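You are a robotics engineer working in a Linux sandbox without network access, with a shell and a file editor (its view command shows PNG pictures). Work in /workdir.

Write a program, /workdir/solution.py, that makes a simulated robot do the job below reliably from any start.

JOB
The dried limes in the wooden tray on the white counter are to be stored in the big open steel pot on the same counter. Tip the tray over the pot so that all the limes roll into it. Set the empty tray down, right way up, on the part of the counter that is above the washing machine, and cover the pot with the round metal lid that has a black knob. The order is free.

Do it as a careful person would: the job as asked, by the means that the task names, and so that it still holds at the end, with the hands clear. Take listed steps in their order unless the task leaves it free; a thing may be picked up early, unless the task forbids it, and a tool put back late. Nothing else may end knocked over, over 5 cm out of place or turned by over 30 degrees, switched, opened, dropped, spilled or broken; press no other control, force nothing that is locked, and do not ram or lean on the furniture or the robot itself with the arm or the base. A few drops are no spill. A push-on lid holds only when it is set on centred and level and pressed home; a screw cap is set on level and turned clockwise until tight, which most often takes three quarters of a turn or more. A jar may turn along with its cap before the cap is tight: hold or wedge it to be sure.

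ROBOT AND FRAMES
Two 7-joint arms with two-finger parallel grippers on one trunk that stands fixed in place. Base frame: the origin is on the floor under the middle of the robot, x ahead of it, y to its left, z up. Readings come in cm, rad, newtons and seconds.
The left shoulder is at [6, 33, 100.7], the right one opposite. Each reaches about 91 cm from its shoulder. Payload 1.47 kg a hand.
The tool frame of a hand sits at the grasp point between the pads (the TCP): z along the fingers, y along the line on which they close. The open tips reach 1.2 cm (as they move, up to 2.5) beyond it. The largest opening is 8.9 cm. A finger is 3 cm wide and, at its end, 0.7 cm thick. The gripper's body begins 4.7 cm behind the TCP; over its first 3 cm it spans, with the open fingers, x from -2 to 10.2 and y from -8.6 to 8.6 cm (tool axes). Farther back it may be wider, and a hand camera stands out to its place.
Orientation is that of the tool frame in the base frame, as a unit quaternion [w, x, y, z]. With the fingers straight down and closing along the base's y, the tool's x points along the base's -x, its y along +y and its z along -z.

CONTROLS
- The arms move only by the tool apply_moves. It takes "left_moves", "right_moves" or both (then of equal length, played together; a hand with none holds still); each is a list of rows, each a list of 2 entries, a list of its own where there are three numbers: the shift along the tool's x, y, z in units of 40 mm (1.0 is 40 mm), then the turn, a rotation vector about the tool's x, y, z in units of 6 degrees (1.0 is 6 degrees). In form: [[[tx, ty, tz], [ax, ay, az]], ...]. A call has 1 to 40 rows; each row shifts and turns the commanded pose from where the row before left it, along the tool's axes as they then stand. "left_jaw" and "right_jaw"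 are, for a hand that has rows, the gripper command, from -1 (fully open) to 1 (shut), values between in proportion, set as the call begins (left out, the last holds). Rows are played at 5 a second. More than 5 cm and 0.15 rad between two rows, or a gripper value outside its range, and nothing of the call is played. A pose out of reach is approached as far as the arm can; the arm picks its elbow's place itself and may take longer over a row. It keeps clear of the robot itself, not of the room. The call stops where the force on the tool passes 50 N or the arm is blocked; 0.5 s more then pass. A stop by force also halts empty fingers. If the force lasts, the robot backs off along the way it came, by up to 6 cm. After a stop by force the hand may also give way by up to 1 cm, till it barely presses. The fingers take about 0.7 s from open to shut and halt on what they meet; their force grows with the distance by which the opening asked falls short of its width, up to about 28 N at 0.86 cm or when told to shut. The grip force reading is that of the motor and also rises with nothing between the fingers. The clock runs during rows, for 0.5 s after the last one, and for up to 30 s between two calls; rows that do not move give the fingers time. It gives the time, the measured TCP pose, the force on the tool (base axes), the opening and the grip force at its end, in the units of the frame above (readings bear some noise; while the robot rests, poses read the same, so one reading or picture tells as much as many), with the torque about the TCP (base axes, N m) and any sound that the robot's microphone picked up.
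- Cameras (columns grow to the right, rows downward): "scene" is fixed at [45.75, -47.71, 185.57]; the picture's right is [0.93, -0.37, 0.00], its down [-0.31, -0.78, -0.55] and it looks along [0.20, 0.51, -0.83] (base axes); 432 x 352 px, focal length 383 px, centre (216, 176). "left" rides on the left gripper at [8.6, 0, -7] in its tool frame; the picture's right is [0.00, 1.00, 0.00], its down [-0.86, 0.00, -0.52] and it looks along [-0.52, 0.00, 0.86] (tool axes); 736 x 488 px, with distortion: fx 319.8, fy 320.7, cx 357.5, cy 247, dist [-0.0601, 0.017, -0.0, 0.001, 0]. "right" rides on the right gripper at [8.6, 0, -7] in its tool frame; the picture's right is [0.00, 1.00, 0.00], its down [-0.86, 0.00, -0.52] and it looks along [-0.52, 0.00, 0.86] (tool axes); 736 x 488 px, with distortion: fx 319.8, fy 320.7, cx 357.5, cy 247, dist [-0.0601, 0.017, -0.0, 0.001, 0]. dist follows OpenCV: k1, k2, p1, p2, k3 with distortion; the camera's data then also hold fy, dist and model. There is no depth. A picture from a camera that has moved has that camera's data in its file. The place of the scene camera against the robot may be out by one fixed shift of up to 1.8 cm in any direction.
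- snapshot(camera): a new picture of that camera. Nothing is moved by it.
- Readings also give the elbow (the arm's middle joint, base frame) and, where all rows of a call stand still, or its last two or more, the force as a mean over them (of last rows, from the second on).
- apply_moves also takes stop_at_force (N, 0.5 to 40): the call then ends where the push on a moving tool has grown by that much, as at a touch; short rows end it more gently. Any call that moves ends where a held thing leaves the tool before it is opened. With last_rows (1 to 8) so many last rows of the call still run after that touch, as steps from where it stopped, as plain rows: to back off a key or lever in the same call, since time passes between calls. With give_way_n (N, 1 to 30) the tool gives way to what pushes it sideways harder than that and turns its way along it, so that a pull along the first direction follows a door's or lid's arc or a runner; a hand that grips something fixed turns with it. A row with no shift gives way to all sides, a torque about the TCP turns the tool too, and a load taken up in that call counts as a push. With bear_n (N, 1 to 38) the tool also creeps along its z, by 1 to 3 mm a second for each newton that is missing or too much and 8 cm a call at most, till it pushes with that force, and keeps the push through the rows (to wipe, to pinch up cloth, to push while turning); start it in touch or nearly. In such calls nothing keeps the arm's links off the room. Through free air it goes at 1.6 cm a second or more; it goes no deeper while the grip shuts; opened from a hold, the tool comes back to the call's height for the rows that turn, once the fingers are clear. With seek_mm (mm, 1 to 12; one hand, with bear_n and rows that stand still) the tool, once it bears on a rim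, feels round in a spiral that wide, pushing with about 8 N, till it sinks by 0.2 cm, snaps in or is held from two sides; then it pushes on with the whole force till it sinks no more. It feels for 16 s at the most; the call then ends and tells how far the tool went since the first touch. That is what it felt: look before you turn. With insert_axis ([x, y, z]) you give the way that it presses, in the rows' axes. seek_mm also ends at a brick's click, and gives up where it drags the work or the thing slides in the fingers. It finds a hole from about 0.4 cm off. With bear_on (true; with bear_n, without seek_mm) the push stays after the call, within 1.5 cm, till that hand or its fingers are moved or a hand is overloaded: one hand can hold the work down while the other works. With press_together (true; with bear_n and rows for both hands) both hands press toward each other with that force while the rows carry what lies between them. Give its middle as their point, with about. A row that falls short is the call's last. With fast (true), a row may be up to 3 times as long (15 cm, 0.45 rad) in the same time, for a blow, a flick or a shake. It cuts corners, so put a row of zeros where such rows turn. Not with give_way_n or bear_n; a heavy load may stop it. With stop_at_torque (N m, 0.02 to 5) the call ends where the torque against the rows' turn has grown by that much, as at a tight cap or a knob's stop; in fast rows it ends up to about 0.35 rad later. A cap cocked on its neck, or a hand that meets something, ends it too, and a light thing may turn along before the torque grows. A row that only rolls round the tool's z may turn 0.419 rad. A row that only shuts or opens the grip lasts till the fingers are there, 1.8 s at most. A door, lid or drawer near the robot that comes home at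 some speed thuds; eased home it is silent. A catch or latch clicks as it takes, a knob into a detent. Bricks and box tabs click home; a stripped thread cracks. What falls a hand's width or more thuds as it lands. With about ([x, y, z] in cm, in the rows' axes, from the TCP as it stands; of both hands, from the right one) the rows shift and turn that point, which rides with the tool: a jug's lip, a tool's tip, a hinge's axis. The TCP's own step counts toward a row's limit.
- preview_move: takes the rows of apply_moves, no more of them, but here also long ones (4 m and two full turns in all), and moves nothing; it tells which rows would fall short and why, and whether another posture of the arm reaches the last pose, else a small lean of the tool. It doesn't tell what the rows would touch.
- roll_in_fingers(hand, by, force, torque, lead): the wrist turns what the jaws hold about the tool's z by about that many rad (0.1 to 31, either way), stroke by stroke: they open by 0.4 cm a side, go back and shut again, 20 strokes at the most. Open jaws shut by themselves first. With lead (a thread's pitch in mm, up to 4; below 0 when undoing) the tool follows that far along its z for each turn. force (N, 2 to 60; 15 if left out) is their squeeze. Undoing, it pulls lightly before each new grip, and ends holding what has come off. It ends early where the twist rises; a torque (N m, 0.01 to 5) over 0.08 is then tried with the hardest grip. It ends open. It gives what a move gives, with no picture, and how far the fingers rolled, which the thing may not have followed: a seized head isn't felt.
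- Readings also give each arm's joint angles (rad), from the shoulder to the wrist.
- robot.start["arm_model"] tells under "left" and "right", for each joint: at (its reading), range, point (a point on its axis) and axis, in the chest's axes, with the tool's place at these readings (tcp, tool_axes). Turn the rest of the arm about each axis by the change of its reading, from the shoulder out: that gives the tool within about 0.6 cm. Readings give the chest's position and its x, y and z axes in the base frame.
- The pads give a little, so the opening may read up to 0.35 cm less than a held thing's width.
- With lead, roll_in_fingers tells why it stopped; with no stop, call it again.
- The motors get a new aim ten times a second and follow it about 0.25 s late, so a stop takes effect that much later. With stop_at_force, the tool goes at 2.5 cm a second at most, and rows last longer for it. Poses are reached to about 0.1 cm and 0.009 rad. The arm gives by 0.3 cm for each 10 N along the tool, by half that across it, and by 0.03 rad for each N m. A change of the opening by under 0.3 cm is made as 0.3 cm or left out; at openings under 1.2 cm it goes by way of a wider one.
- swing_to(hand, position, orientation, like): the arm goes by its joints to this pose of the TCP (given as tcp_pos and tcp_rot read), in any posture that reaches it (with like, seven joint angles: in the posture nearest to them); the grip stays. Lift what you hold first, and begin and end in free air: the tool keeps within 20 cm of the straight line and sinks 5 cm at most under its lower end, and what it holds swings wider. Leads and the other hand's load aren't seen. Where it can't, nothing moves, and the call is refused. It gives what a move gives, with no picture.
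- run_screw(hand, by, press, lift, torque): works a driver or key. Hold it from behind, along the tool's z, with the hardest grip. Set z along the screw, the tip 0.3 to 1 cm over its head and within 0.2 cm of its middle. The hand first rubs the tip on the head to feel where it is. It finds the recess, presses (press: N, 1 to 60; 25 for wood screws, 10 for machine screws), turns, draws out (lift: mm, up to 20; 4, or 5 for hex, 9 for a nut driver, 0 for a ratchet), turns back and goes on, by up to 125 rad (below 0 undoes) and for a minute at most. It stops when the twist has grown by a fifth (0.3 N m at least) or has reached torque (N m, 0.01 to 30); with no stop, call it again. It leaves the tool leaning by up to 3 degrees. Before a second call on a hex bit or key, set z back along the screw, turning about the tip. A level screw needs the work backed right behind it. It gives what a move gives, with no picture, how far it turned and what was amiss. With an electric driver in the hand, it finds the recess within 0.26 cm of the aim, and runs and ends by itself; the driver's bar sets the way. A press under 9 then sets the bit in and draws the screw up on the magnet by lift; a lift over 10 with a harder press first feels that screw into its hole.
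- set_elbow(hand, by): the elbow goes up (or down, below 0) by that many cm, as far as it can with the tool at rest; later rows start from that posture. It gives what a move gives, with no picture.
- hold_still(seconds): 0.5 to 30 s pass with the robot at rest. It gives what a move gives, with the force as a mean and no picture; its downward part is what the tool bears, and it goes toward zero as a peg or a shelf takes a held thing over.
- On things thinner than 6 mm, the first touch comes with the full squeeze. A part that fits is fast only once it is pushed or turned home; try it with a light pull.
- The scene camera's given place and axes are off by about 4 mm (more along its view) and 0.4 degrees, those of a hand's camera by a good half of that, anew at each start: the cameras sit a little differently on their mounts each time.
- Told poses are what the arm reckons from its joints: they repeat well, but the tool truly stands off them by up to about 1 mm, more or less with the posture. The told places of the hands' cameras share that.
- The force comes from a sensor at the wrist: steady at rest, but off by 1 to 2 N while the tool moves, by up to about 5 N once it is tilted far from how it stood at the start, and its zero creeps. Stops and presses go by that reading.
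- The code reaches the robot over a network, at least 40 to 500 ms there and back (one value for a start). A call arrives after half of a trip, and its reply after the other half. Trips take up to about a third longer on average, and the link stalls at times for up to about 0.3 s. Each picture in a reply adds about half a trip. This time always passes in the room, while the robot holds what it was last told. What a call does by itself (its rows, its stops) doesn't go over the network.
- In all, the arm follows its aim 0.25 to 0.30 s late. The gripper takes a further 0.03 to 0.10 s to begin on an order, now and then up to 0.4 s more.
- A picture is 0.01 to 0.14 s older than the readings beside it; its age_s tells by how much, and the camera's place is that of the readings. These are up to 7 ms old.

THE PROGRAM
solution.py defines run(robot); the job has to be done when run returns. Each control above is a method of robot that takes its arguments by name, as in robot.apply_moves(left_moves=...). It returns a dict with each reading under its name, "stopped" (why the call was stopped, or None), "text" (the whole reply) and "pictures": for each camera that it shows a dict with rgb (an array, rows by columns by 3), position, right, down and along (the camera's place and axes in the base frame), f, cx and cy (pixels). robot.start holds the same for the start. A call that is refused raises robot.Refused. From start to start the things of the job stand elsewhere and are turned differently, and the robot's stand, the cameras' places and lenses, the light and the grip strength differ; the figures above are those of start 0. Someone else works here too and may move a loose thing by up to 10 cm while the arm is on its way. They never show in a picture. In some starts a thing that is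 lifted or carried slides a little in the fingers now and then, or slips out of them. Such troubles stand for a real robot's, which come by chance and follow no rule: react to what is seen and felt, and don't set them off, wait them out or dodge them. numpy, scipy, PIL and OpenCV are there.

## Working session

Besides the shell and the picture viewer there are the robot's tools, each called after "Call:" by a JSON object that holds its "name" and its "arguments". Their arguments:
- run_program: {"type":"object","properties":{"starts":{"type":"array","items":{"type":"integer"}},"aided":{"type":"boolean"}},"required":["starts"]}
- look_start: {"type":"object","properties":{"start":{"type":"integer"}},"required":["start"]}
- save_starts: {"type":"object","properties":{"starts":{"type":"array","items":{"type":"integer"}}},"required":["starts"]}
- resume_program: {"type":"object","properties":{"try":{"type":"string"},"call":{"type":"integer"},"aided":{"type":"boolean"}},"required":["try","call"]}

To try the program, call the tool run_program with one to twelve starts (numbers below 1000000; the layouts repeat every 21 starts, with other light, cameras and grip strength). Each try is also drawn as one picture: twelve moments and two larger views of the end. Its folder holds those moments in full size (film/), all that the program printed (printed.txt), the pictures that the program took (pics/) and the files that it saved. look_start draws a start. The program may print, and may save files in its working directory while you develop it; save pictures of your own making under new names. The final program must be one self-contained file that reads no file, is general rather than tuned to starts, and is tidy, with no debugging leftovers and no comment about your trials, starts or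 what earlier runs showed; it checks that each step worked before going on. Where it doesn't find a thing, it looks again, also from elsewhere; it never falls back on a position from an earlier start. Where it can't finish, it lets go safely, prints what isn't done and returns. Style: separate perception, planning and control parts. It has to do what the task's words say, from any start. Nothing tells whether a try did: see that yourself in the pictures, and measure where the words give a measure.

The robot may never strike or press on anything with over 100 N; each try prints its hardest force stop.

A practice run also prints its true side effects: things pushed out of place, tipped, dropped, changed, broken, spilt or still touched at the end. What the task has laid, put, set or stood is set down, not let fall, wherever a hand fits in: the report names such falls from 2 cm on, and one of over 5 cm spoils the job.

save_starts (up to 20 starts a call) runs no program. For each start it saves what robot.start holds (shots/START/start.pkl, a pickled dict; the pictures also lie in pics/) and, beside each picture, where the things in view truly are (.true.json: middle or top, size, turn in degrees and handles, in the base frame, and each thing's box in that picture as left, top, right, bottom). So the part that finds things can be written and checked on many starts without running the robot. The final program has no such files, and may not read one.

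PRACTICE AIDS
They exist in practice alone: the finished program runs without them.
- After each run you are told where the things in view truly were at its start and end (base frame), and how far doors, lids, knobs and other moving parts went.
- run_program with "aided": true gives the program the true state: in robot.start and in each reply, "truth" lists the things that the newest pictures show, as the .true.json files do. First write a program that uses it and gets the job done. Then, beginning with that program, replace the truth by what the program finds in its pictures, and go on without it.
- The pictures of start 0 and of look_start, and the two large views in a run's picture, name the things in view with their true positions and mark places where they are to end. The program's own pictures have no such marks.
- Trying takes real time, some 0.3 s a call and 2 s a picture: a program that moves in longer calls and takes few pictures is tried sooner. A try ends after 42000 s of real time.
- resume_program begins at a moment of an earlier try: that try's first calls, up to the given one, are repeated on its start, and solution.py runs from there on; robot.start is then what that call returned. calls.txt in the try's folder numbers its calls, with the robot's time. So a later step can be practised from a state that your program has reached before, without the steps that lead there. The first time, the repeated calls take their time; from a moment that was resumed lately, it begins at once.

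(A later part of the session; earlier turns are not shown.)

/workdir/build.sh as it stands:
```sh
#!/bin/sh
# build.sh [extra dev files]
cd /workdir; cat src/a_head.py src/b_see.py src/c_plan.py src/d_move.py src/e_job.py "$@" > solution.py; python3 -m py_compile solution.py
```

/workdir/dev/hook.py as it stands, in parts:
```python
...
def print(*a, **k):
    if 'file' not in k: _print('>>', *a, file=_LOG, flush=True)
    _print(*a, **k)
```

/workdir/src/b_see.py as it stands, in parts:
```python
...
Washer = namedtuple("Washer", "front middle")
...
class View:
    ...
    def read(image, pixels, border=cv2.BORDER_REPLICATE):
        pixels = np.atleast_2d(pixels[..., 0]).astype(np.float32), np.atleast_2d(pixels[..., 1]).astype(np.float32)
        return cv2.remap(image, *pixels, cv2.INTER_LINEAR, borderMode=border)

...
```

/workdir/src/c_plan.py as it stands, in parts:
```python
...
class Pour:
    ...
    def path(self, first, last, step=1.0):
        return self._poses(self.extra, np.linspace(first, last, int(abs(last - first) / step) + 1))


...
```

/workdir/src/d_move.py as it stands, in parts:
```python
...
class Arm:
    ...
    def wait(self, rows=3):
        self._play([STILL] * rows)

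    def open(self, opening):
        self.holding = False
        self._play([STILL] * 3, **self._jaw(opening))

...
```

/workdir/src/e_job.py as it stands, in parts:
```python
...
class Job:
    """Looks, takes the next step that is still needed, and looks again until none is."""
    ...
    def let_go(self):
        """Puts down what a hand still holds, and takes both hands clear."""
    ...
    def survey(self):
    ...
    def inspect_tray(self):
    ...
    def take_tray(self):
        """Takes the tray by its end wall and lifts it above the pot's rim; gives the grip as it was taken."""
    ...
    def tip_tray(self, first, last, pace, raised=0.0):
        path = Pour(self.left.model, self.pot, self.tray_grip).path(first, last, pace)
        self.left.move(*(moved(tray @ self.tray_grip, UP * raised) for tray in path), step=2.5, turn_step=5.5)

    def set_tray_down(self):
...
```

Call:
{"name": "run_program", "arguments": {"starts": [9,12,13], "aided": true}}

```text
start 9: the program ran to its end; ended at 585 s after 259 calls; force stops 0; side effects: none; picture: runs/029_start9/film.png
truly, at the start (base frame, cm): dried lime tray middle [71.0, 38.0, 89.5], turned 0.0 degrees; festive pot middle [77.0, 10.0, 94.0], turned 0.0 degrees; dried lime middle [78.0, 46.8, 89.0], turned 179.0 degrees; dried lime middle [69.0, 46.3, 88.8], turned 74.0 degrees; dried lime middle [63.6, 48.0, 89.1], turned -167.0 degrees; dried lime middle [73.8, 41.8, 89.1], turned 144.0 degrees; dried lime middle [69.6, 41.4, 88.8], turned -17.0 degrees; dried lime middle [64.3, 43.9, 88.8], turned 133.0 degrees; dried lime middle [78.0, 37.5, 89.3], turned 171.0 degrees; dried lime middle [73.8, 38.3, 89.1], turned -108.0 degrees; dried lime middle [69.0, 38.1, 89.3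], turned -174.0 degrees; dried lime middle [63.7, 37.1, 88.9], turned 157.0 degrees; dried lime middle [77.7, 33.2, 89.3], turned -6.0 degrees; dried lime middle [72.1, 33.4, 88.9], turned -91.0 degrees; dried lime middle [69.6, 33.4, 88.8], turned -140.0 degrees; dried lime middle [64.2, 34.2, 88.9], turned -179.0 degrees
truly, at the end (base frame, cm): dried lime tray middle [72.5, 31.1, 89.5], turned 90.0 degrees; festive pot middle [75.4, 6.7, 94.0], turned -1.0 degrees; dried lime middle [84.1, 39.0, 89.0], turned 99.0 degrees; dried lime middle [70.6, 3.2, 88.8], turned 69.0 degrees; dried lime middle [71.4, 6.4, 89.1], turned 58.0 degrees; dried lime middle [72.2, -1.3, 89.2], turned 123.0 degrees; dried lime middle [81.3, 1.2, 89.1], turned -114.0 degrees; dried lime middle [82.7, 3.9, 89.3], turned -174.0 degrees; dried lime middle [75.3, -2.4, 89.0], turned 157.0 degrees; dried lime middle [78.6, -1.3, 89.3], turned 99.0 degrees; dried lime middle [69.0, 1.0, 89.1], turned 130.0 degrees; dried lime middle [74.5, 0.7, 89.3], turned 140.0 degrees; dried lime middle [83.0, 8.5, 88.7], turned -129.0 degrees; dried lime middle [72.4, 13.3, 88.9], turned -44.0 degrees; dried lime middle [73.8, 3.6, 89.1], turned -106.0 degrees; dried lime middle [69.9, 10.8, 89.0], turned 61.0 degrees
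dev what the left hand held has slipped out
dev the left hand did not get where it was sent (out of reach)
dev the left hand did not get where it was sent (out of reach)
dev the left hand did not get where it was sent (out of reach)
dev what the left hand held has slipped out
dev the left hand did not get where it was sent (out of reach)
dev the left hand did not get where it was sent (out of reach)
dev the left hand did not get where it was sent (out of reach)

start 12: the program ran to its end; ended at 559 s after 265 calls; force stops 0; side effects: none; picture: runs/029_start12/film.png
truly, at the start (base frame, cm): dried lime tray middle [71.0, 33.0, 89.5], turned 0.0 degrees; festive pot middle [77.0, 5.0, 94.0], turned 0.0 degrees; dried lime middle [78.0, 41.8, 89.0], turned 179.0 degrees; dried lime middle [69.0, 41.3, 88.8], turned 74.0 degrees; dried lime middle [63.6, 43.0, 89.1], turned -167.0 degrees; dried lime middle [73.8, 36.8, 89.1], turned 144.0 degrees; dried lime middle [69.6, 36.4, 88.8], turned -17.0 degrees; dried lime middle [64.3, 38.9, 88.8], turned 133.0 degrees; dried lime middle [78.0, 32.5, 89.3], turned 171.0 degrees; dried lime middle [73.8, 33.3, 89.1], turned -108.0 degrees; dried lime middle [69.0, 33.1, 89.3], turned -174.0 degrees; dried lime middle [63.7, 32.1, 88.9], turned 157.0 degrees; dried lime middle [77.7, 28.2, 89.3], turned -6.0 degrees; dried lime middle [72.1, 28.4, 88.9], turned -91.0 degrees; dried lime middle [69.6, 28.4, 88.8], turned -140.0 degrees; dried lime middle [64.2, 29.2, 88.9], turned -179.0 degrees
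truly, at the end (base frame, cm): dried lime tray middle [72.6, 29.4, 89.5], turned 90.0 degrees; festive pot middle [77.0, 5.0, 94.0], turned 0.0 degrees; dried lime middle [84.0, 38.2, 89.0], turned 119.0 degrees; dried lime middle [72.8, 4.3, 89.1], turned 136.0 degrees; dried lime middle [77.8, 2.7, 89.0], turned -7.0 degrees; dried lime middle [85.0, 2.5, 89.1], turned 94.0 degrees; dried lime middle [80.2, 11.3, 88.9], turned 37.0 degrees; dried lime middle [71.8, 7.1, 88.9], turned 38.0 degrees; dried lime middle [85.8, 6.1, 88.9], turned -180.0 degrees; dried lime middle [75.1, 5.9, 89.3], turned 140.0 degrees; dried lime middle [81.1, -2.5, 89.4], turned 63.0 degrees; dried lime middle [74.7, 2.7, 89.3], turned -140.0 degrees; counter above the washer top [79.0, 13.0, 87.5], turned 0.0 degrees; festive pot lid middle [68.1, -16.3, 89.9], turned -173.0 degrees; boiler reset button middle [81.2, -5.4, 146.4], slid to -0.0 (shut 0.0, open 0.3); washer power button middle [53.5, -18.5, 78.5], slid to -0.0 (shut 0.0, open 0.3)
truly, parts that move: boiler reset button slides from 0 (shut) to 3 (open) mm: -0 at the start, -0 to -0 on the way, -0 at the end; washer power button slides from 0 (shut) to 3 (open) mm: -0 at the start, -0 to -0 on the way, -0 at the end
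dev the tray is no longer where it was seen
dev the left hand did not get where it was sent (out of reach)
dev the left hand did not get where it was sent (out of reach)
dev the left hand did not get where it was sent (out of reach)
dev the left hand did not get where it was sent (out of reach)
dev the left hand did not get where it was sent (out of reach)
dev the left hand did not get where it was sent (out of reach)

start 13: the program ran to its end; ended at 552 s after 233 calls; force stops 0; side effects: none; picture: runs/029_start13/film.png
truly, at the start (base frame, cm): dried lime tray middle [71.0, 33.0, 89.5], turned 0.0 degrees; festive pot middle [77.0, 5.0, 94.0], turned 0.0 degrees; dried lime middle [78.0, 41.8, 89.0], turned 179.0 degrees; dried lime middle [69.0, 41.3, 88.8], turned 74.0 degrees; dried lime middle [63.6, 43.0, 89.1], turned -167.0 degrees; dried lime middle [73.8, 36.8, 89.1], turned 144.0 degrees; dried lime middle [69.6, 36.4, 88.8], turned -17.0 degrees; dried lime middle [64.3, 38.9, 88.8], turned 133.0 degrees; dried lime middle [78.0, 32.5, 89.3], turned 171.0 degrees; dried lime middle [73.8, 33.3, 89.1], turned -108.0 degrees; dried lime middle [69.0, 33.1, 89.3], turned -174.0 degrees; dried lime middle [63.7, 32.1, 88.9], turned 157.0 degrees; dried lime middle [77.7, 28.2, 89.3], turned -6.0 degrees; dried lime middle [72.1, 28.4, 88.9], turned -91.0 degrees; dried lime middle [69.6, 28.4, 88.8], turned -140.0 degrees; dried lime middle [64.2, 29.2, 88.9], turned -179.0 degrees
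truly, at the end (base frame, cm): dried lime tray middle [72.6, 29.0, 89.5], turned 90.0 degrees; festive pot middle [77.0, 5.0, 94.0], turned 0.0 degrees; dried lime middle [84.4, 33.0, 88.9], turned -27.0 degrees; dried lime middle [72.5, -3.1, 91.4], turned -137.0 degrees; dried lime middle [81.4, 12.6, 89.0], turned -60.0 degrees; dried lime middle [81.9, -2.4, 89.4], turned -171.0 degrees; dried lime middle [81.1, 1.7, 89.4], turned 80.0 degrees; dried lime middle [73.9, 4.7, 88.9], turned -50.0 degrees; dried lime middle [73.8, 0.0, 88.9], turned -105.0 degrees; dried lime middle [84.8, 2.5, 89.3], turned 138.0 degrees; dried lime middle [74.4, 2.0, 89.2], turned 176.0 degrees; dried lime middle [77.5, -3.3, 89.2], turned 85.0 degrees; dried lime middle [77.9, 0.1, 89.2], turned 142.0 degrees; dried lime middle [78.3, 3.7, 89.3], turned 158.0 degrees; counter above the washer top [79.0, 13.0, 87.5], turned 0.0 degrees; festive pot lid middle [72.4, -21.7, 89.9], turned 169.0 degrees
dev the left hand did not get where it was sent (out of reach)
dev the left hand did not get where it was sent (out of reach)
dev the left hand did not get where it was sent (out of reach)
dev the left hand did not get where it was sent (out of reach)
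dev the left hand did not get where it was sent (out of reach)
dev the left hand did not get where it was sent (out of reach)
```

```bash
cd /workdir && for d in runs/029_*; do echo $d; grep "strays \[\[\|>>\|lime_ev" $d/log.txt | cut -c1-110 | tr -s ' ' | tr '\n' ';'; echo; done
```

```text
runs/029_start12
 find_strays [[57.6, 10.1, 89.0]] ; find_strays [[57.6, 10.1, 89.0]] ;>> dev the tray is no longer where it was seen; find_strays [[57.6, 10.1, 89.0]] ; lime_evidence 0.11301762 ; find_strays [[57.6, 9.9, 89.0]] ; find_strays [[57.6, 10.1, 89.0]] ; find_strays [[57.8, 9.9, 89.0]] ; lime_evidence 0.47063172 ;>> dev the left hand did not get where it was sent (out of reach);>> dev the left hand did not get where it was sent (out of reach);>> dev the left hand did not get where it was sent (out of reach); lime_evidence 0.3808619 ;>> dev the left hand did not get where it was sent (out of reach);>> dev the left hand did not get where it was sent (out of reach);>> dev the left hand did not get where it was sent (out of reach);
runs/029_start13
 find_strays [[58.8, 9.9, 89.0]] ; find_strays [[58.6, 9.9, 89.0]] ; lime_evidence 0.15011282 ; find_strays [[58.6, 9.7, 89.0]] ; find_strays [[58.8, 10.1, 89.0]] ; find_strays [[58.8, 9.7, 89.0]] ; lime_evidence 0.49294603 ;>> dev the left hand did not get where it was sent (out of reach);>> dev the left hand did not get where it was sent (out of reach);>> dev the left hand did not get where it was sent (out of reach); lime_evidence 0.25868908 ;>> dev the left hand did not get where it was sent (out of reach);>> dev the left hand did not get where it was sent (out of reach);>> dev the left hand did not get where it was sent (out of reach);
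runs/029_start9
 find_strays [[58.4, 14.7, 89.0]] ; find_strays [[58.6, 15.5, 89.0]] ; find_strays [[58.4, 14.7, 89.0]] ; find_strays [[58.6, 15.3, 89.0]] ;>> dev what the left hand held has slipped out; find_strays [[58.4, 14.7, 89.0]] ; find_strays [[58.6, 15.3, 89.0]] ; lime_evidence 0.13086866 ; find_strays [[58.6, 15.3, 89.0]] ; find_strays [[58.4, 14.7, 89.0]] ; find_strays [[58.6, 15.5, 89.0]] ; find_strays [[58.8, 15.3, 89.0]] ; lime_evidence 0.4828699 ;>> dev the left hand did not get where it was sent (out of reach);>> dev the left hand did not get where it was sent (out of reach);>> dev the left hand did not get where it was sent (out of reach);>> dev what the left hand held has slipped out; lime_evidence 0.35828695 ;>> dev the left hand did not get where it was sent (out of reach);>> dev the left hand did not get where it was sent (out of reach);>> dev the left hand did not get where it was sent (out of reach);
```

```bash
cd /workdir && awk '/ snap /{ if (match($0,/. pot., \[[^]]*\]/)) { p=substr($0,RSTART,RLENGTH); if (p!=last) print NR, p; last=p } }' runs/029_start9/log.txt; n=$(awk '/ snap /{ if (match($0,/. pot., \[[^]]*\]/)) { p=substr($0,RSTART,RLENGTH); if (p!=last) {c++; if (c==2) print NR}; last=p } }' runs/029_start9/log.txt); sed -n "$((n-14)),$((n+2))p" runs/029_start9/log.txt | sed -E 's/ q [-0-9. ]* w/ w/' | cut -c1-150
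```

```text
3 ' pot', [77.0, 10.0, 94.0]
154 ' pot', [75.4, 6.7, 94.0]
     fit_flat_tray [72.9, 34.22, 87.5] yaw 89.3 tilt 0.0 | z87.71 [0.04, 0.16, 0.21, 0.37] s0.98 v0.55
86 apply l 2 t 193.4 [59.61, 33.94, 95.45] f [0.2, 0.5, -0.5] w 2.19  
87 apply l 11 stop_at_force=5.00 t 196.5 [59.66, 33.88, 90.86] f [0.3, -0.1, 0.9] w 2.19  
88 apply l 5 left_jaw=1.00 t 198.6 [59.64, 33.91, 90.83] f [-0.02, 0.48, 0.09] w 0.27  
89 apply l 4 t 200.4 [59.62, 33.91, 92.34] f [0.4, 0.3, -3.1] w 0.32  
90 apply l 12 t 203.6 [59.42, 35.0, 106.78] f [0.4, 0.4, -3.2] w 0.32  
91 snap right ('tray', [72.7, 34.8, 104.7], 89.0, 1) (' pot', [77.0, 10.0, 94.0], 0.0, 0) [[72.4, 34.8, 104.2], [72.3, 6.4, 88.8], [73.0, 9.6, 89.1], 
     find_pot [77.16, 10.67, 100.5] yaw 3.0 tilt 0.0 | z100.38 [0.56, 0.47, -0.12, 0.0] s1.00 v1.00
     held_tray [-0.45, 13.26, 3.79] yaw -0.0 tilt 155.3 | z102.71 [-1.05, -0.44, 0.01, 0.46, -0.1] s0.86 v1.00
92 apply l 14 t 207.8 [59.11, 34.96, 115.95] f [1.0, 0.0, -2.7] w 0.32  
>> dev the left hand did not get where it was sent (out of reach)
93 apply l 19 t 212.4 [64.63, 41.36, 108.77] f [1.7, 2.9, -3.2] w 0.95  
     tray_place [72.5, 34.4, 87.5] yaw 90.0 tilt 0.0 
94 apply l 10 t 215.4 [59.16, 33.96, 108.4] f [0.4, -0.2, -3.1] w 0.32  
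95 snap right ('tray', [72.5, 33.7, 106.4], 88.0, 2) (' pot', [75.4, 6.7, 94.0], -1.0, 0) [[83.5, 25.0, 105.9], [70.6, 3.2, 88.8], [71.4, 6.4, 89.1], 
     find_pot [75.49, 7.28, 100.5] yaw -3.0 tilt 0.0 | z100.43 [0.49, 0.28, -0.07, 0.0] s1.00 v1.00
     held_tray [-0.45, 13.26, 3.92] yaw -0.0 tilt 154.5 | z104.39 [0.26, 0.87, -0.0, 0.13, 0.01] s0.89 v1.00
```

```bash
cd /workdir && cat > dev/x5.py <<'EOF'

def _trouble(robot):
    job = Job(robot); A = job.left
    job.washer = Washer(53.5, 5.0); job.views = {'a': 1}
    global LIMES
    def retry(f):
        for _ in range(3):
            try: job.survey(); return f()
            except Setback as e: print('dev', e); job.let_go()
    def roll():
        job.take_tray(); job.tip_tray(0, 45, 2.5); A.wait(3); job.set_tray_down(); job.inspect_tray()
    retry(job.inspect_tray)
    for _ in range(2): retry(roll)
_run = _trouble
EOF
./build.sh dev/hook.py dev/x5.py; tail -1 runs/029_start12/calls.txt runs/029_start13/calls.txt 2>/dev/null || (tail -n1 runs/029_start12/calls.txt; tail -n1 runs/029_start13/calls.txt)
```

```text
265 559.0 s swing_to
233 551.4 s apply_moves
```

Call:
{"name": "resume_program", "arguments": {"try": "029_start13", "call": 233}}

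```text
start 13: the program ran to its end; ended at 678 s after 57 calls; force stops 0; side effects: none; picture: runs/030_start13/film.png
truly, at the start (base frame, cm): dried lime tray middle [71.0, 33.0, 89.5], turned 0.0 degrees; festive pot middle [77.0, 5.0, 94.0], turned 0.0 degrees; dried lime middle [78.0, 41.8, 89.0], turned 179.0 degrees; dried lime middle [69.0, 41.3, 88.8], turned 74.0 degrees; dried lime middle [63.6, 43.0, 89.1], turned -167.0 degrees; dried lime middle [73.8, 36.8, 89.1], turned 144.0 degrees; dried lime middle [69.6, 36.4, 88.8], turned -17.0 degrees; dried lime middle [64.3, 38.9, 88.8], turned 133.0 degrees; dried lime middle [78.0, 32.5, 89.3], turned 171.0 degrees; dried lime middle [73.8, 33.3, 89.1], turned -108.0 degrees; dried lime middle [69.0, 33.1, 89.3], turned -174.0 degrees; dried lime middle [63.7, 32.1, 88.9], turned 157.0 degrees; dried lime middle [77.7, 28.2, 89.3], turned -6.0 degrees; dried lime middle [72.1, 28.4, 88.9], turned -91.0 degrees; dried lime middle [69.6, 28.4, 88.8], turned -140.0 degrees; dried lime middle [64.2, 29.2, 88.9], turned -179.0 degrees
truly, at the end (base frame, cm): dried lime tray middle [74.3, 28.8, 89.5], turned 90.0 degrees; festive pot middle [77.0, 5.0, 94.0], turned 0.0 degrees; dried lime middle [86.1, 19.4, 88.9], turned -41.0 degrees; dried lime middle [72.5, -3.1, 91.4], turned -137.0 degrees; dried lime middle [81.4, 12.6, 89.0], turned -60.0 degrees; dried lime middle [81.9, -2.4, 89.4], turned -171.0 degrees; dried lime middle [68.9, 1.2, 88.9], turned -60.0 degrees; dried lime middle [71.3, -1.7, 89.6], turned -95.0 degrees; dried lime middle [81.1, 1.7, 89.4], turned 80.0 degrees; dried lime middle [73.9, 4.7, 88.9], turned -50.0 degrees; dried lime middle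 [74.4, -3.1, 89.5], turned -6.0 degrees; dried lime middle [73.8, 0.0, 88.9], turned -105.0 degrees; dried lime middle [71.7, 1.2, 89.0], turned 160.0 degrees; dried lime middle [84.8, 2.5, 89.3], turned 138.0 degrees; dried lime middle [74.4, 2.0, 89.2], turned 176.0 degrees; dried lime middle [77.5, -3.3, 89.2], turned 85.0 degrees
```

Call:
{"name": "resume_program", "arguments": {"try": "029_start12", "call": 265}}

```text
start 12: the program ran to its end; ended at 670 s after 58 calls; force stops 0; side effects: none; picture: runs/031_start12/film.png
truly, at the start (base frame, cm): dried lime tray middle [71.0, 33.0, 89.5], turned 0.0 degrees; festive pot middle [77.0, 5.0, 94.0], turned 0.0 degrees; dried lime middle [78.0, 41.8, 89.0], turned 179.0 degrees; dried lime middle [69.0, 41.3, 88.8], turned 74.0 degrees; dried lime middle [63.6, 43.0, 89.1], turned -167.0 degrees; dried lime middle [73.8, 36.8, 89.1], turned 144.0 degrees; dried lime middle [69.6, 36.4, 88.8], turned -17.0 degrees; dried lime middle [64.3, 38.9, 88.8], turned 133.0 degrees; dried lime middle [78.0, 32.5, 89.3], turned 171.0 degrees; dried lime middle [73.8, 33.3, 89.1], turned -108.0 degrees; dried lime middle [69.0, 33.1, 89.3], turned -174.0 degrees; dried lime middle [63.7, 32.1, 88.9], turned 157.0 degrees; dried lime middle [77.7, 28.2, 89.3], turned -6.0 degrees; dried lime middle [72.1, 28.4, 88.9], turned -91.0 degrees; dried lime middle [69.6, 28.4, 88.8], turned -140.0 degrees; dried lime middle [64.2, 29.2, 88.9], turned -179.0 degrees
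truly, at the end (base frame, cm): dried lime tray middle [74.2, 29.3, 89.5], turned 90.0 degrees; festive pot middle [77.0, 5.0, 94.0], turned 0.0 degrees; dried lime middle [86.2, 20.0, 88.9], turned 76.0 degrees; dried lime middle [72.8, 4.3, 89.1], turned 136.0 degrees; dried lime middle [77.8, 2.7, 89.0], turned -7.0 degrees; dried lime middle [69.6, 0.2, 89.5], turned -60.0 degrees; dried lime middle [85.0, 2.5, 89.1], turned 94.0 degrees; dried lime middle [70.1, 3.1, 89.4], turned 169.0 degrees; dried lime middle [75.0, -3.7, 89.0], turned -2.0 degrees; dried lime middle [80.2, 11.3, 88.9], turned 37.0 degrees; dried lime middle [77.4, -1.3, 88.9], turned -163.0 degrees; dried lime middle [72.1, -1.9, 88.7], turned 78.0 degrees; dried lime middle [71.8, 7.1, 88.9], turned 38.0 degrees; dried lime middle [85.8, 6.1, 88.9], turned -180.0 degrees; dried lime middle [75.1, 5.9, 89.3], turned 140.0 degrees; dried lime middle [81.1, -2.5, 89.4], turned 63.0 degrees
```

```bash
cd /workdir && for d in runs/030_* runs/031_*; do echo $d; grep ">>\|lime_ev" $d/log.txt | cut -c1-110 | tr -s ' ' | tr '\n' ';'; echo; done
```

```text
runs/030_start13
 lime_evidence 0.4940083 ; lime_evidence 0.29209644 ; lime_evidence 0.3761675 ;
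runs/031_start12
 lime_evidence 0.13884555 ; lime_evidence 0.2850161 ; lime_evidence 0.27098033 ;
```

```bash
cd /workdir && cat > dev/insp.py <<'EOF'
import glob,json,os,sys,re,pickle
sys.path.insert(0,'/workdir')
import numpy as np, cv2
def load(p):
    j=json.load(open(p[:-4]+'.json')); j['rgb']=cv2.imread(p)[...,::-1]; return j
def inspections(d):
    out=[]
    for p in sorted(glob.glob(d+'/pics/*_left.png')):
        j=json.load(open(p[:-4]+'.json'))
        if abs(j['position'][2]-119.5)<0.6 and j['along'][2]<-0.98: out.append(p)
    return out
if __name__=='__main__':
    for d in sorted(glob.glob('runs/0[123]*')):
        if os.path.exists(d+'/log.txt'):
            ev=re.findall(r'lime_evidence ([0-9.]+)',open(d+'/log.txt').read())
            if ev: print(d[5:],[os.path.basename(p)[:3] for p in inspections(d)],[e[:4] for e in ev])
EOF
python3 dev/insp.py
```

```text
016_start0 ['041'] ['0.15']
017_start2 ['040', '079'] ['0.18']
017_start3 ['040'] ['0.15']
017_start4 ['039'] ['0.20']
017_start5 ['040'] ['0.14']
017_start6 ['039'] ['0.16']
017_start7 ['099'] ['0.13']
019_start3 ['040'] ['0.14']
025_start10 ['040', '048'] ['0.15']
025_start11 ['056'] ['0.17']
025_start12 ['039'] ['0.12']
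025_start13 ['041'] ['0.15']
025_start2 ['040'] ['0.15']
025_start7 ['040'] ['0.13']
025_start8 ['039'] ['0.17']
025_start9 ['063'] ['0.13']
026_start4 ['060'] ['0.20']
027_start4 ['139'] ['0.18']
028_start5 ['069', '106'] ['0.64', '0.16']
028_start7 ['069', '106'] ['0.57', '0.11']
029_start12 ['056', '094', '120', '227'] ['0.11', '0.47', '0.38']
029_start13 ['058', '086', '196'] ['0.15', '0.49', '0.25']
029_start9 ['074', '102', '224'] ['0.13', '0.48', '0.35']
030_start13 ['280', '308', '337'] ['0.49', '0.29', '0.37']
031_start12 ['312', '340', '369'] ['0.13', '0.28', '0.27']
```

```bash
cd /workdir; ls; wc -l src/*.py; cat build.sh
```

```text
__pycache__
build.sh
dev
pics
runs
shots
solution.py
src
start0
v
  128 src/a_head.py
  330 src/b_see.py
  230 src/c_plan.py
   94 src/d_move.py
  378 src/e_job.py
 1160 total
#!/bin/sh
# build.sh [extra dev files]
cd /workdir; cat src/a_head.py src/b_see.py src/c_plan.py src/d_move.py src/e_job.py "$@" > solution.py; python3 -m py_compile solution.py
```

```bash
cd /workdir; cat src/a_head.py src/b_see.py
```

```text
"""Tip the dried limes into the steel pot, set the tray down above the washing machine and cover the pot.

Lengths are in cm, angles in degrees (joints in rad), and poses are 4 x 4 matrices in the base frame.
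The file has four parts: perception, planning, control and the steps of the job.
"""
import contextlib
import functools
import itertools
from collections import namedtuple

import cv2
import numpy as np
from scipy.spatial.transform import Rotation

# Sizes of the things. Where they stand is found in the pictures.
COUNTER_Z = 87.5
COUNTER_DEPTH = 50.0
WASHER_HALF_WIDTH = 30.5
WASHER_DOOR_RADIUS = 22.5
POT_RADIUS, POT_RIM_RADIUS, POT_HEIGHT = 11.5, 11.2, 13.0
POT_RIM_Z = COUNTER_Z + POT_HEIGHT
TRAY_HALF = np.array([11.0, 13.5])
TRAY_HEIGHT, TRAY_CORNER, TRAY_WALL, TRAY_FLARE = 4.0, 2.5, 0.32, 0.5
LID_RADIUS, LID_EDGE_HEIGHT = 11.7, 0.8
KNOB_RADIUS, KNOB_TOP, KNOB_THICKNESS = 1.73, 4.9, 1.0
LIME_RADIUS = 1.5

# The hand, in the tool frame.
FULL_OPENING = 8.87
CAMERA_PLACE = np.array([8.6, 0.0, -7.0])
CAMERA_AXES = np.array([[0.0, 1.0, 0.0], [-0.856, 0.0, -0.517], [-0.517, 0.0, 0.856]]).T
UP = np.array([0.0, 0.0, 1.0])


class Setback(Exception):
    """A step did not work; the job looks again and goes on from what it sees."""


def turn(axis, degrees):
    matrix = np.eye(4)
    matrix[:3, :3] = Rotation.from_euler(axis, degrees, degrees=True).as_matrix()
    return matrix


def shift(x=0.0, y=0.0, z=0.0):
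    matrix = np.eye(4)
    matrix[:3, 3] = x, y, z
    return matrix


def pose_of(position, axes):
    matrix = shift(*position)
    matrix[:3, :3] = axes
    return matrix


def inverse(pose):
    return pose_of(-pose[:3, :3].T @ pose[:3, 3], pose[:3, :3].T)


def moved(pose, offset):
    """The pose shifted along the base axes."""
    return shift(*offset) @ pose


def gap_between(first, second):
    return np.linalg.norm(first[:3, 3] - second[:3, 3])


def level_offset(first, second):
    """The level vector from the first pose to the second."""
    return (second[:3, 3] - first[:3, 3]) * [1, 1, 0]


def unit(vector):
    return vector / (np.linalg.norm(vector) + 1e-9)


def tilt_of(pose):
    return np.degrees(np.arccos(np.clip(pose[2, 2], -1, 1)))


def apply(pose, points):
    return np.asarray(points, float) @ pose[:3, :3].T + pose[:3, 3]


def rotation_between(first, second):
    """Rotation vector (rad), in the first pose's axes, that leads to the second."""
    return Rotation.from_matrix(first[:3, :3].T @ second[:3, :3]).as_rotvec()


def bearing(vector):
    return np.degrees(np.arctan2(vector[1], vector[0]))


def yaw_of(pose):
    return bearing(pose[:2, 0])


def wrapped(degrees, period=360.0):
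    return (degrees + period / 2) % period - period / 2


def circle(radius, z=0.0, count=90):
    angles = np.linspace(0, 2 * np.pi, count, endpoint=False)
    return np.column_stack([radius * np.cos(angles), radius * np.sin(angles), np.full(count, z)])


def tray_ring(z, count=120):
    """Evenly spaced points round the tray's wall at a height, in the tray's frame."""
    arcs = circle(TRAY_CORNER, z, 64)[:, :2] @ turn("z", -360 / 128)[:2, :2]
    ring = arcs + np.sign(arcs) * (TRAY_HALF - TRAY_CORNER)
    ring = np.vstack([ring, ring[:1]])
    along = np.r_[0, np.cumsum(np.linalg.norm(np.diff(ring, axis=0), axis=1))]
    stations = np.linspace(0, along[-1], count, endpoint=False)
    ring = np.column_stack([np.interp(stations, along, ring[:, k]) for k in (0, 1)])
    return np.column_stack([ring * (1 - TRAY_FLARE * (1 - z / TRAY_HEIGHT) / TRAY_HALF), np.full(count, z)])


def box_points(x, y, z, count=2):
    return np.array(list(itertools.product(*(np.linspace(*span, count) for span in (x, y, z)))))


TRAY_RIM, TRAY_FOOT = tray_ring(TRAY_HEIGHT), tray_ring(0.2)

POT_HANDLES = np.array([(side * x, y, -2.1) for side in (-1, 1) for x in (12.2, 13.0, 13.8, 14.65)
                        for y in (np.linspace(-2.6, 2.6, 7) if x > 14 else (-2.7, 2.7))])
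POT_HULL = np.vstack([circle(POT_RADIUS), circle(POT_RADIUS, -POT_HEIGHT)])

# ---------------------------------------------------------------------------------------------- perception

Fit = namedtuple("Fit", "pose values support seen")
Washer = namedtuple("Washer", "front middle")
SEARCH_X, SEARCH_Y = (45.0, 112.0), (-65.0, 70.0)

# A shape is a list of outlines: stacked rings, and the channel, outward sign and clear strength of their edge.
POT_SHAPE = [(circle(POT_RIM_RADIUS)[None], ("grey", 0, 0.05))]
LID_SHAPE = [(circle(LID_RADIUS, LID_EDGE_HEIGHT)[None], ("grey", 0, 0.05)),
             (np.array([circle(KNOB_RADIUS, z, 30) for z in (KNOB_TOP - 0.1, KNOB_TOP - KNOB_THICKNESS)]),
              ("grey", 1, 0.1))]
TRAY_SHAPE = [(np.array([TRAY_RIM, TRAY_FOOT]), ("brown", -1, 0.012))]


class View:
    """A picture from a hand's camera, with its geometry and a mask of what the fingers leave free."""

    def __init__(self, picture, opening):
        self.position = np.array(picture["position"], float)
        axes = np.array([picture["right"], picture["down"], picture["along"]], float).T
        self.axes = Rotation.from_matrix(axes).as_matrix()
        self.focal = np.array([picture["f"], picture.get("fy", picture["f"])], float)
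        self.centre = np.array([picture["cx"], picture["cy"]], float)
        self.distortion = np.array(picture.get("dist", [0.0] * 5), float)
        self.rgb = self._balanced(cv2.GaussianBlur(np.asarray(picture["rgb"], np.float32), (0, 0), 0.8))
        self.grey = np.log(self.rgb.mean(axis=2) + 10)
        red, green, blue = np.moveaxis(self.rgb, 2, 0)
        self.brown = np.minimum(np.minimum(red - green, green - blue) / (red + green + blue + 20), 0.09)
        self.free = self._free_of_fingers(opening)

    @staticmethod
    def _balanced(rgb):
        """Takes out the colour cast and the brightness, going by the light and nearly grey surfaces."""
        pixels = rgb[::4, ::4].reshape(-1, 3)
        level = pixels.mean(axis=1)
        neutral = (np.ptp(pixels, axis=1) < 0.2 * level) & (pixels.max(axis=1) < 250) & (level > 25)
        if neutral.sum() < 200:
            return rgb
        light = pixels[neutral & (level >= np.median(level[neutral]))]
        return (rgb * 190 / np.median(light, axis=0)).astype(np.float32)

    def _free_of_fingers(self, opening):
        free = np.ones(self.grey.shape, np.float32)
        free[-22:] = 0
        half, tip = opening / 2, 2.6 - 1.2 * (opening / FULL_OPENING) ** 2
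        finger = box_points((-1.6, 1.6), (half - 0.15, half + 1.1), (tip - 4.5, tip))
        link = np.vstack([box_points((-1.0, 1.7), (half + 0.1, half + 1.9), (tip - 4.5, tip - 3.2)),
                          box_points((0.0, 1.7), (1.6 + 0.25 * half, 5.0 + 0.5 * half), (-4.6, -4.0))])
        for part, side in itertools.product((finger, link), (-1, 1)):
            pixels = self._pixels((part * [1, side, 1] - CAMERA_PLACE) @ CAMERA_AXES)
            cv2.fillConvexPoly(free, cv2.convexHull(pixels.astype(np.int32)), 0)
        return free

    def _pixels(self, local):
        depth = np.maximum(local[..., 2], 1e-2)
        x, y = np.clip(local[..., 0] / depth, -3, 3), np.clip(local[..., 1] / depth, -3, 3)
        k1, k2, p1, p2, k3 = self.distortion
        r2 = np.minimum(x * x + y * y, 4)
        gain = 1 + k1 * r2 + k2 * r2 ** 2 + k3 * r2 ** 3
        bent = [x * gain + 2 * p1 * x * y + p2 * (r2 + 2 * x * x), y * gain + p1 * (r2 + 2 * y * y) + 2 * p2 * x * y]
        return np.stack(bent, axis=-1) * self.focal + self.centre

    def project(self, points):
        return self._pixels((np.asarray(points, float) - self.position) @ self.axes)

    @staticmethod
    def read(image, pixels, border=cv2.BORDER_REPLICATE):
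        pixels = np.atleast_2d(pixels[..., 0]).astype(np.float32), np.atleast_2d(pixels[..., 1]).astype(np.float32)
        return cv2.remap(image, *pixels, cv2.INTER_LINEAR, borderMode=border)

    def sample(self, image, points):
        return self.read(image, self.project(points))

    def sees(self, points):
        return self.read(self.free, self.project(points), cv2.BORDER_CONSTANT) > 0.99


class Grid:
    """Points on a plane: a level one at a height, or with upright=True the one at that x, over y and z."""

    def __init__(self, first, second, level, cell=0.4, upright=False):
        a, b = np.meshgrid(np.arange(*first, cell), np.arange(*second, cell), indexing="ij")
        c = np.full_like(a, level)
        self.points = np.stack([c, a, b] if upright else [a, b, c], axis=-1)
        self.cell = cell

    def edges(self, view):
        """Edge directions as doubled angles, with a length near 1 at any clear edge."""
        grey = cv2.GaussianBlur(view.sample(view.grey, self.points), (0, 0), 0.7)
        first, second = np.gradient(grey, self.cell)
        seen = cv2.erode(view.sees(self.points).astype(np.uint8), np.ones((5, 5), np.uint8))
        return seen * (first + 1j * second) ** 2 / (first ** 2 + second ** 2 + 0.04 ** 2)

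    def match(self, edges, points, normals):
        """For each cell, how much of an outline centred there lies on edges of the right direction."""
        half = int(np.abs(points).max() / self.cell) + 2
        kernel = np.zeros((2 * half + 1,) * 2, complex)
        cells = np.round(points / self.cell).astype(int) + half
        np.add.at(kernel, tuple(cells.T), (normals[:, 0] + 1j * normals[:, 1]) ** 2 / len(points))
        return sum(cv2.filter2D(part(edges).copy(), -1, part(kernel).copy(), borderType=cv2.BORDER_CONSTANT)
                   for part in (np.real, np.imag))

    def rings(self, view, radius):
        ring = circle(1.0, count=240)[:, :2]
        return self.match(self.edges(view), ring * radius, ring)

    def best(self, score):
        cell = np.unravel_index(np.argmax(score), score.shape)
        return self.points[cell], score[cell]


def disc(radius):
    return cv2.getStructuringElement(cv2.MORPH_ELLIPSE, (2 * int(radius) + 1,) * 2)


def outward_normals(pixels):
    tangent = np.roll(pixels, -1, axis=0) - np.roll(pixels, 1, axis=0)
    normals = tangent[:, ::-1] * [1, -1] / (np.linalg.norm(tangent, axis=1, keepdims=True) + 1e-9)
    return normals * np.sign(np.sum(normals * (pixels - pixels.mean(axis=0))))


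def silhouette(view, rings):
    """Of matching points on stacked rings, those that lie outermost in the picture, and the normals there."""
    pixels = view.project(rings)
    normals = outward_normals(pixels[0])
    outermost = np.argmax(np.sum(pixels * normals, axis=2), axis=0)
    return (outermost, np.arange(len(normals))), normals


def nearest_edges(view, channel, polarity, pixels, normals, span):
    """Offset (px) and strength of the best edge along each normal; polarity is the sign outward, 0 for either."""
    steps = np.arange(-span - 1, span + 1.1, 0.5)
    along = normals[:, ::-1] * [1, -1]
    line = pixels[:, None] + steps[None, :, None] * normals[:, None]
    profile = sum(view.read(channel, line + k * along[:, None]) for k in (-1.5, 0, 1.5)) / 3
    slope = np.gradient(profile, 0.5, axis=1)
    slope = slope * polarity if polarity else np.abs(slope)
    peak = np.argmax((slope * np.exp(-0.5 * (steps / span) ** 2))[:, 1:-1], axis=1) + 1
    before, strength, after = (slope[np.arange(len(peak)), peak + k] for k in (-1, 0, 1))
    fine = np.clip(0.5 * (before - after) / np.minimum(before - 2 * strength + after, -1e-9), -1, 1)
    seen = view.read(view.free, line, cv2.BORDER_CONSTANT).min(axis=1) > 0.99
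    return steps[peak] + 0.5 * fine, strength, seen


def outline_errors(view, outline, rings_at, values, span):
    """For one outline in one view: offsets to the edges, their slopes by the values, edge strength and visibility."""
    channel, polarity, clear_edge = outline
    rings = rings_at(values)
    chosen, normals = silhouette(view, rings)
    pixels = view.project(rings[chosen])
    offsets, strength, seen = nearest_edges(view, getattr(view, channel), polarity, pixels, normals, span)
    slopes = np.column_stack([np.sum((view.project(rings_at(values + nudge)[chosen]) - pixels) * normals, axis=1)
                              for nudge in np.eye(len(values)) * 0.01]) / 0.01
    return offsets, slopes, np.clip(strength / clear_edge, 0, 1), seen


def fit_shape(view, shape, pose_at, stiffness, spans):
    """Adjusts values until the outlines of the shape, put at pose_at(values), lie on edges in the view.

    Each value starts at zero and is drawn back to it with its stiffness.
    """
    stiffness, values = np.array(stiffness, float), np.zeros(len(stiffness))
    for span in spans:
        parts = [outline_errors(view, outline, lambda v: apply(pose_at(v), rings), values, span)
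                 for rings, outline in shape]
        offsets, slopes, strength, seen = (np.concatenate(column) for column in zip(*parts))
        step = np.zeros(len(values))
        for _ in range(6):
            weight = seen * strength / (1 + ((offsets - slopes @ step) / (0.4 * span)) ** 2)
            step = np.linalg.solve((slopes.T * weight) @ slopes + np.diag(stiffness + 2),
                                   (slopes.T * weight) @ offsets - stiffness * values)
        values += step
    agree = seen & (strength > 0.5) & (np.abs(offsets - slopes @ step) < 2.0)
    return Fit(pose_at(values), values, agree.sum() / max(seen.sum(), 1), seen.mean())


def fit_level(view, shape, guess, spans=(6, 4, 3, 2, 2)):
    """Pose of a thing that stands level at the guessed height, or None. Its known size corrects the view's scale."""
    def pose_at(v):
        return shift(*v[:3]) @ guess @ turn("z", v[3] if shape is TRAY_SHAPE else 0)

    fit = fit_shape(view, shape, pose_at, (0, 0, 0, 0), spans)
    if fit.support < 0.65 or fit.seen < 0.3 or abs(fit.pose[2, 3] - guess[2, 3]) > 1.6:
        return None
    fit.pose[2, 3] = guess[2, 3]
    return fit.pose


def handle_scores(view, pots):
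    """For each pose of the pot, how much of the better seen of its two handles lies on thin dark lines in the picture."""
    thin_and_dark = cv2.morphologyEx(view.grey, cv2.MORPH_BLACKHAT, np.ones((15, 15), np.uint8))
    thin_and_dark = cv2.dilate(np.minimum(thin_and_dark / 0.6, 1), np.ones((3, 3), np.uint8))
    handles = np.array([apply(pot, POT_HANDLES) for pot in pots])
    return (view.sample(thin_and_dark, handles) * view.sees(handles)).reshape(len(pots), 2, -1).mean(axis=2).max(axis=1)


def find_pot(view):
    """Pose of the middle of the open pot's rim, with x along its handles, or None."""
    grid = Grid(SEARCH_X, SEARCH_Y, POT_RIM_Z)
    guess, score = grid.best(grid.rings(view, POT_RIM_RADIUS))
    pot = fit_level(view, POT_SHAPE, shift(*guess)) if score > 0.45 else None
    if pot is None:
        return None
    turned = [pot @ turn("z", yaw) for yaw in range(-90, 90, 3)]
    return turned[np.argmax(handle_scores(view, turned))]


def pot_stands_at(view, pot):
    """Tells by its handles whether the pot, even if covered, is still there."""
    nearby = [pot @ shift(x, y) @ turn("z", yaw)
              for x, y, yaw in itertools.product((-0.4, 0, 0.4), (-0.4, 0, 0.4), (-3, 0, 3))]
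    return handle_scores(view, nearby).max() > 0.75


def knob_contrast(view, grid):
    """How much darker than nearly all of its surround a spot of a knob's size is, at each cell."""
    grey = view.sample(view.grey, grid.points)
    inner = cv2.dilate(grey, disc(1.0 / grid.cell))
    cells = np.round(circle(4.6, count=12)[:, :2] / grid.cell).astype(int)
    around = np.sort([np.roll(grey, tuple(cell), axis=(0, 1)) for cell in cells], axis=0)[2]
    return ((around - inner) * view.sees(grid.points)).astype(np.float32)


def find_lid(view):
    """Pose of the middle of the lid's underside, if it lies level on the counter or on the pot, or None."""
    for rest_z in (COUNTER_Z, POT_RIM_Z):
        grid = Grid(SEARCH_X, SEARCH_Y, rest_z + LID_EDGE_HEIGHT)
        darkness = knob_contrast(view, Grid(SEARCH_X, SEARCH_Y, rest_z + KNOB_TOP - 0.4))
        has_knob = np.clip(cv2.dilate(darkness, disc(2)) / 0.5, 0, 1)
        guess, score = grid.best(grid.rings(view, LID_RADIUS) * has_knob)
        lid = fit_level(view, LID_SHAPE, shift(*guess[:2], rest_z), (9, 6, 4, 3, 3)) if score > 0.3 else None
        if lid is not None:
            return lid
    return None


def fit_flat_tray(view, guess):
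    return fit_level(view, TRAY_SHAPE, guess, (20, 14, 9, 6, 4, 3, 3))


def find_tray(view):
    """Pose of the middle of the tray's underside, if it stands flat on the counter, or None."""
    grid = Grid(SEARCH_X, SEARCH_Y, COUNTER_Z + TRAY_HEIGHT - 0.5)
    wood = ((view.sample(view.brown, grid.points) > 0.04) & view.sees(grid.points)).astype(np.uint8)
    wood = cv2.morphologyEx(wood, cv2.MORPH_OPEN, np.ones((5, 5), np.uint8))
    _, labels, stats, _ = cv2.connectedComponentsWithStats(wood)
    for label in np.flatnonzero(stats[1:, cv2.CC_STAT_AREA] * grid.cell ** 2 > 350) + 1:
        middle, (length, width), angle = cv2.minAreaRect(grid.points[labels == label][:, :2].astype(np.float32))
        for yaw in (angle, angle + 90) if length < width else (angle + 90, angle):
            tray = fit_flat_tray(view, shift(*middle, COUNTER_Z) @ turn("z", wrapped(yaw - 30, 180) + 30))
            if tray is not None:
                return tray
    return None


def held_tray(view, hand, grip):
    """The hand's pose in the tray's frame, as a view from aside shows it now, or None."""
    def grip_at(v):
        return shift(v[2], 0, v[3]) @ grip @ turn("x", v[0]) @ turn("y", v[1])

    def pose_at(v):
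        return moved(hand @ inverse(grip_at(v)), v[4] * unit(hand[:3, 3] - view.position))

    fit = fit_shape(view, TRAY_SHAPE, pose_at, (0, 0, 100, 0, 10), (16, 12, 9, 6, 4, 3, 3))
    return grip_at(fit.values) if fit.support > 0.55 and fit.seen > 0.5 and abs(fit.values[4]) < 3 else None


def held_lid(view, hand, grip):
    """The hand's pose in the lid's frame, as the hand's own camera shows it now, or None."""
    def pose_at(v):
        return (hand @ inverse(grip) @ shift(v[0], v[1], v[2] + KNOB_TOP) @ turn("y", v[3]) @ shift(z=-KNOB_TOP))

    fit = fit_shape(view, LID_SHAPE, pose_at, (0, 0, 0, 0), (30, 20, 12, 8, 5, 4, 3))
    return inverse(fit.pose) @ hand if fit.support > 0.55 and fit.seen > 0.2 else None


def lime_evidence(view, tray):
    """The depth of the darkest spot of a lime's size in the tray; grain and cast shadows are long, and give none."""
    grid = Grid((-14, 14), (-16.5, 16.5), LIME_RADIUS, cell=0.2)
    points = apply(tray, grid.points)
    grey = cv2.GaussianBlur(view.sample(view.grey, points), (0, 0), 0.8)
    lines = np.ones((31, 1)), np.ones((1, 31)), np.eye(23), np.eye(23)[::-1]
    depth = np.min([cv2.morphologyEx(grey, cv2.MORPH_BLACKHAT, line.astype(np.uint8)) for line in lines], axis=0)
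    inside = np.all(np.abs(grid.points[..., :2]) < TRAY_HALF - 2.4, axis=-1) & view.sees(points)
    return np.max(cv2.GaussianBlur(depth, (0, 0), 2.5) * inside)


def pot_holds_limes(view, pot):
    grid = Grid((-10, 10), (-10, 10), LIME_RADIUS - POT_HEIGHT)
    brown = view.sample(view.brown, apply(pot, grid.points)) > 0.04
    return np.sum(brown & (np.linalg.norm(grid.points[..., :2], axis=-1) < 10)) * grid.cell ** 2 > 4


def find_strays(view, washer, hulls):
    """Middles of the limes that lie loose on the counter, outside the outlines of the given sets of points."""
    known = np.zeros(view.grey.shape, np.uint8)
    for hull in hulls:
        cv2.fillConvexPoly(known, cv2.convexHull(view.project(hull).astype(np.int32)), 1)
    loose = (view.brown > 0.045) & (view.grey < np.log(140)) & (cv2.dilate(known, disc(3)) == 0)
    grid = Grid((washer.front, washer.front + COUNTER_DEPTH), (washer.middle - 50, washer.middle + 48),
                COUNTER_Z + LIME_RADIUS, cell=0.2)
    patches = np.pad((view.sample(loose.astype(np.float32), grid.points) > 0.5) & view.sees(grid.points), 1)
    patches = cv2.morphologyEx(patches.astype(np.uint8), cv2.MORPH_CLOSE, disc(1))
    inset = cv2.distanceTransform(patches, cv2.DIST_L2, 5)[1:-1, 1:-1] * grid.cell
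    limes = []
    while inset.max() > 0.6 * LIME_RADIUS:
        middle, radius = grid.best(inset)
        inset[np.linalg.norm(grid.points - middle, axis=-1) < 1.7 * max(radius, LIME_RADIUS)] = 0
        if radius < 1.6 * LIME_RADIUS:
            limes.append(middle)
    return limes


def find_washer(view):
    """The x of the washing machine's front and the y of its middle, from its sides and round door, or None."""
    heights = np.arange(-30.0, 30.0, 0.5)
    sides = np.array([(side * WASHER_HALF_WIDTH, z) for side in (-1, 1) for z in heights])
    best, best_score = None, 0.5
    for front in np.arange(42.0, 72.0, 1.0):
        grid = Grid((-65.0, 75.0), (4.0, COUNTER_Z - 1), front, cell=0.7, upright=True)
        edges = grid.edges(view)
        ring = circle(1.0, count=200)[:, :2]
        score = (grid.match(edges, sides, np.tile([1.0, 0.0], (len(sides), 1)))
                 + grid.match(edges, ring * WASHER_DOOR_RADIUS, ring))
        middle, value = grid.best(score * (np.abs(grid.points[..., 2] - COUNTER_Z / 2) < 6))
        if value > best_score:
            best, best_score = Washer(front, middle[1]), value
    return best
```

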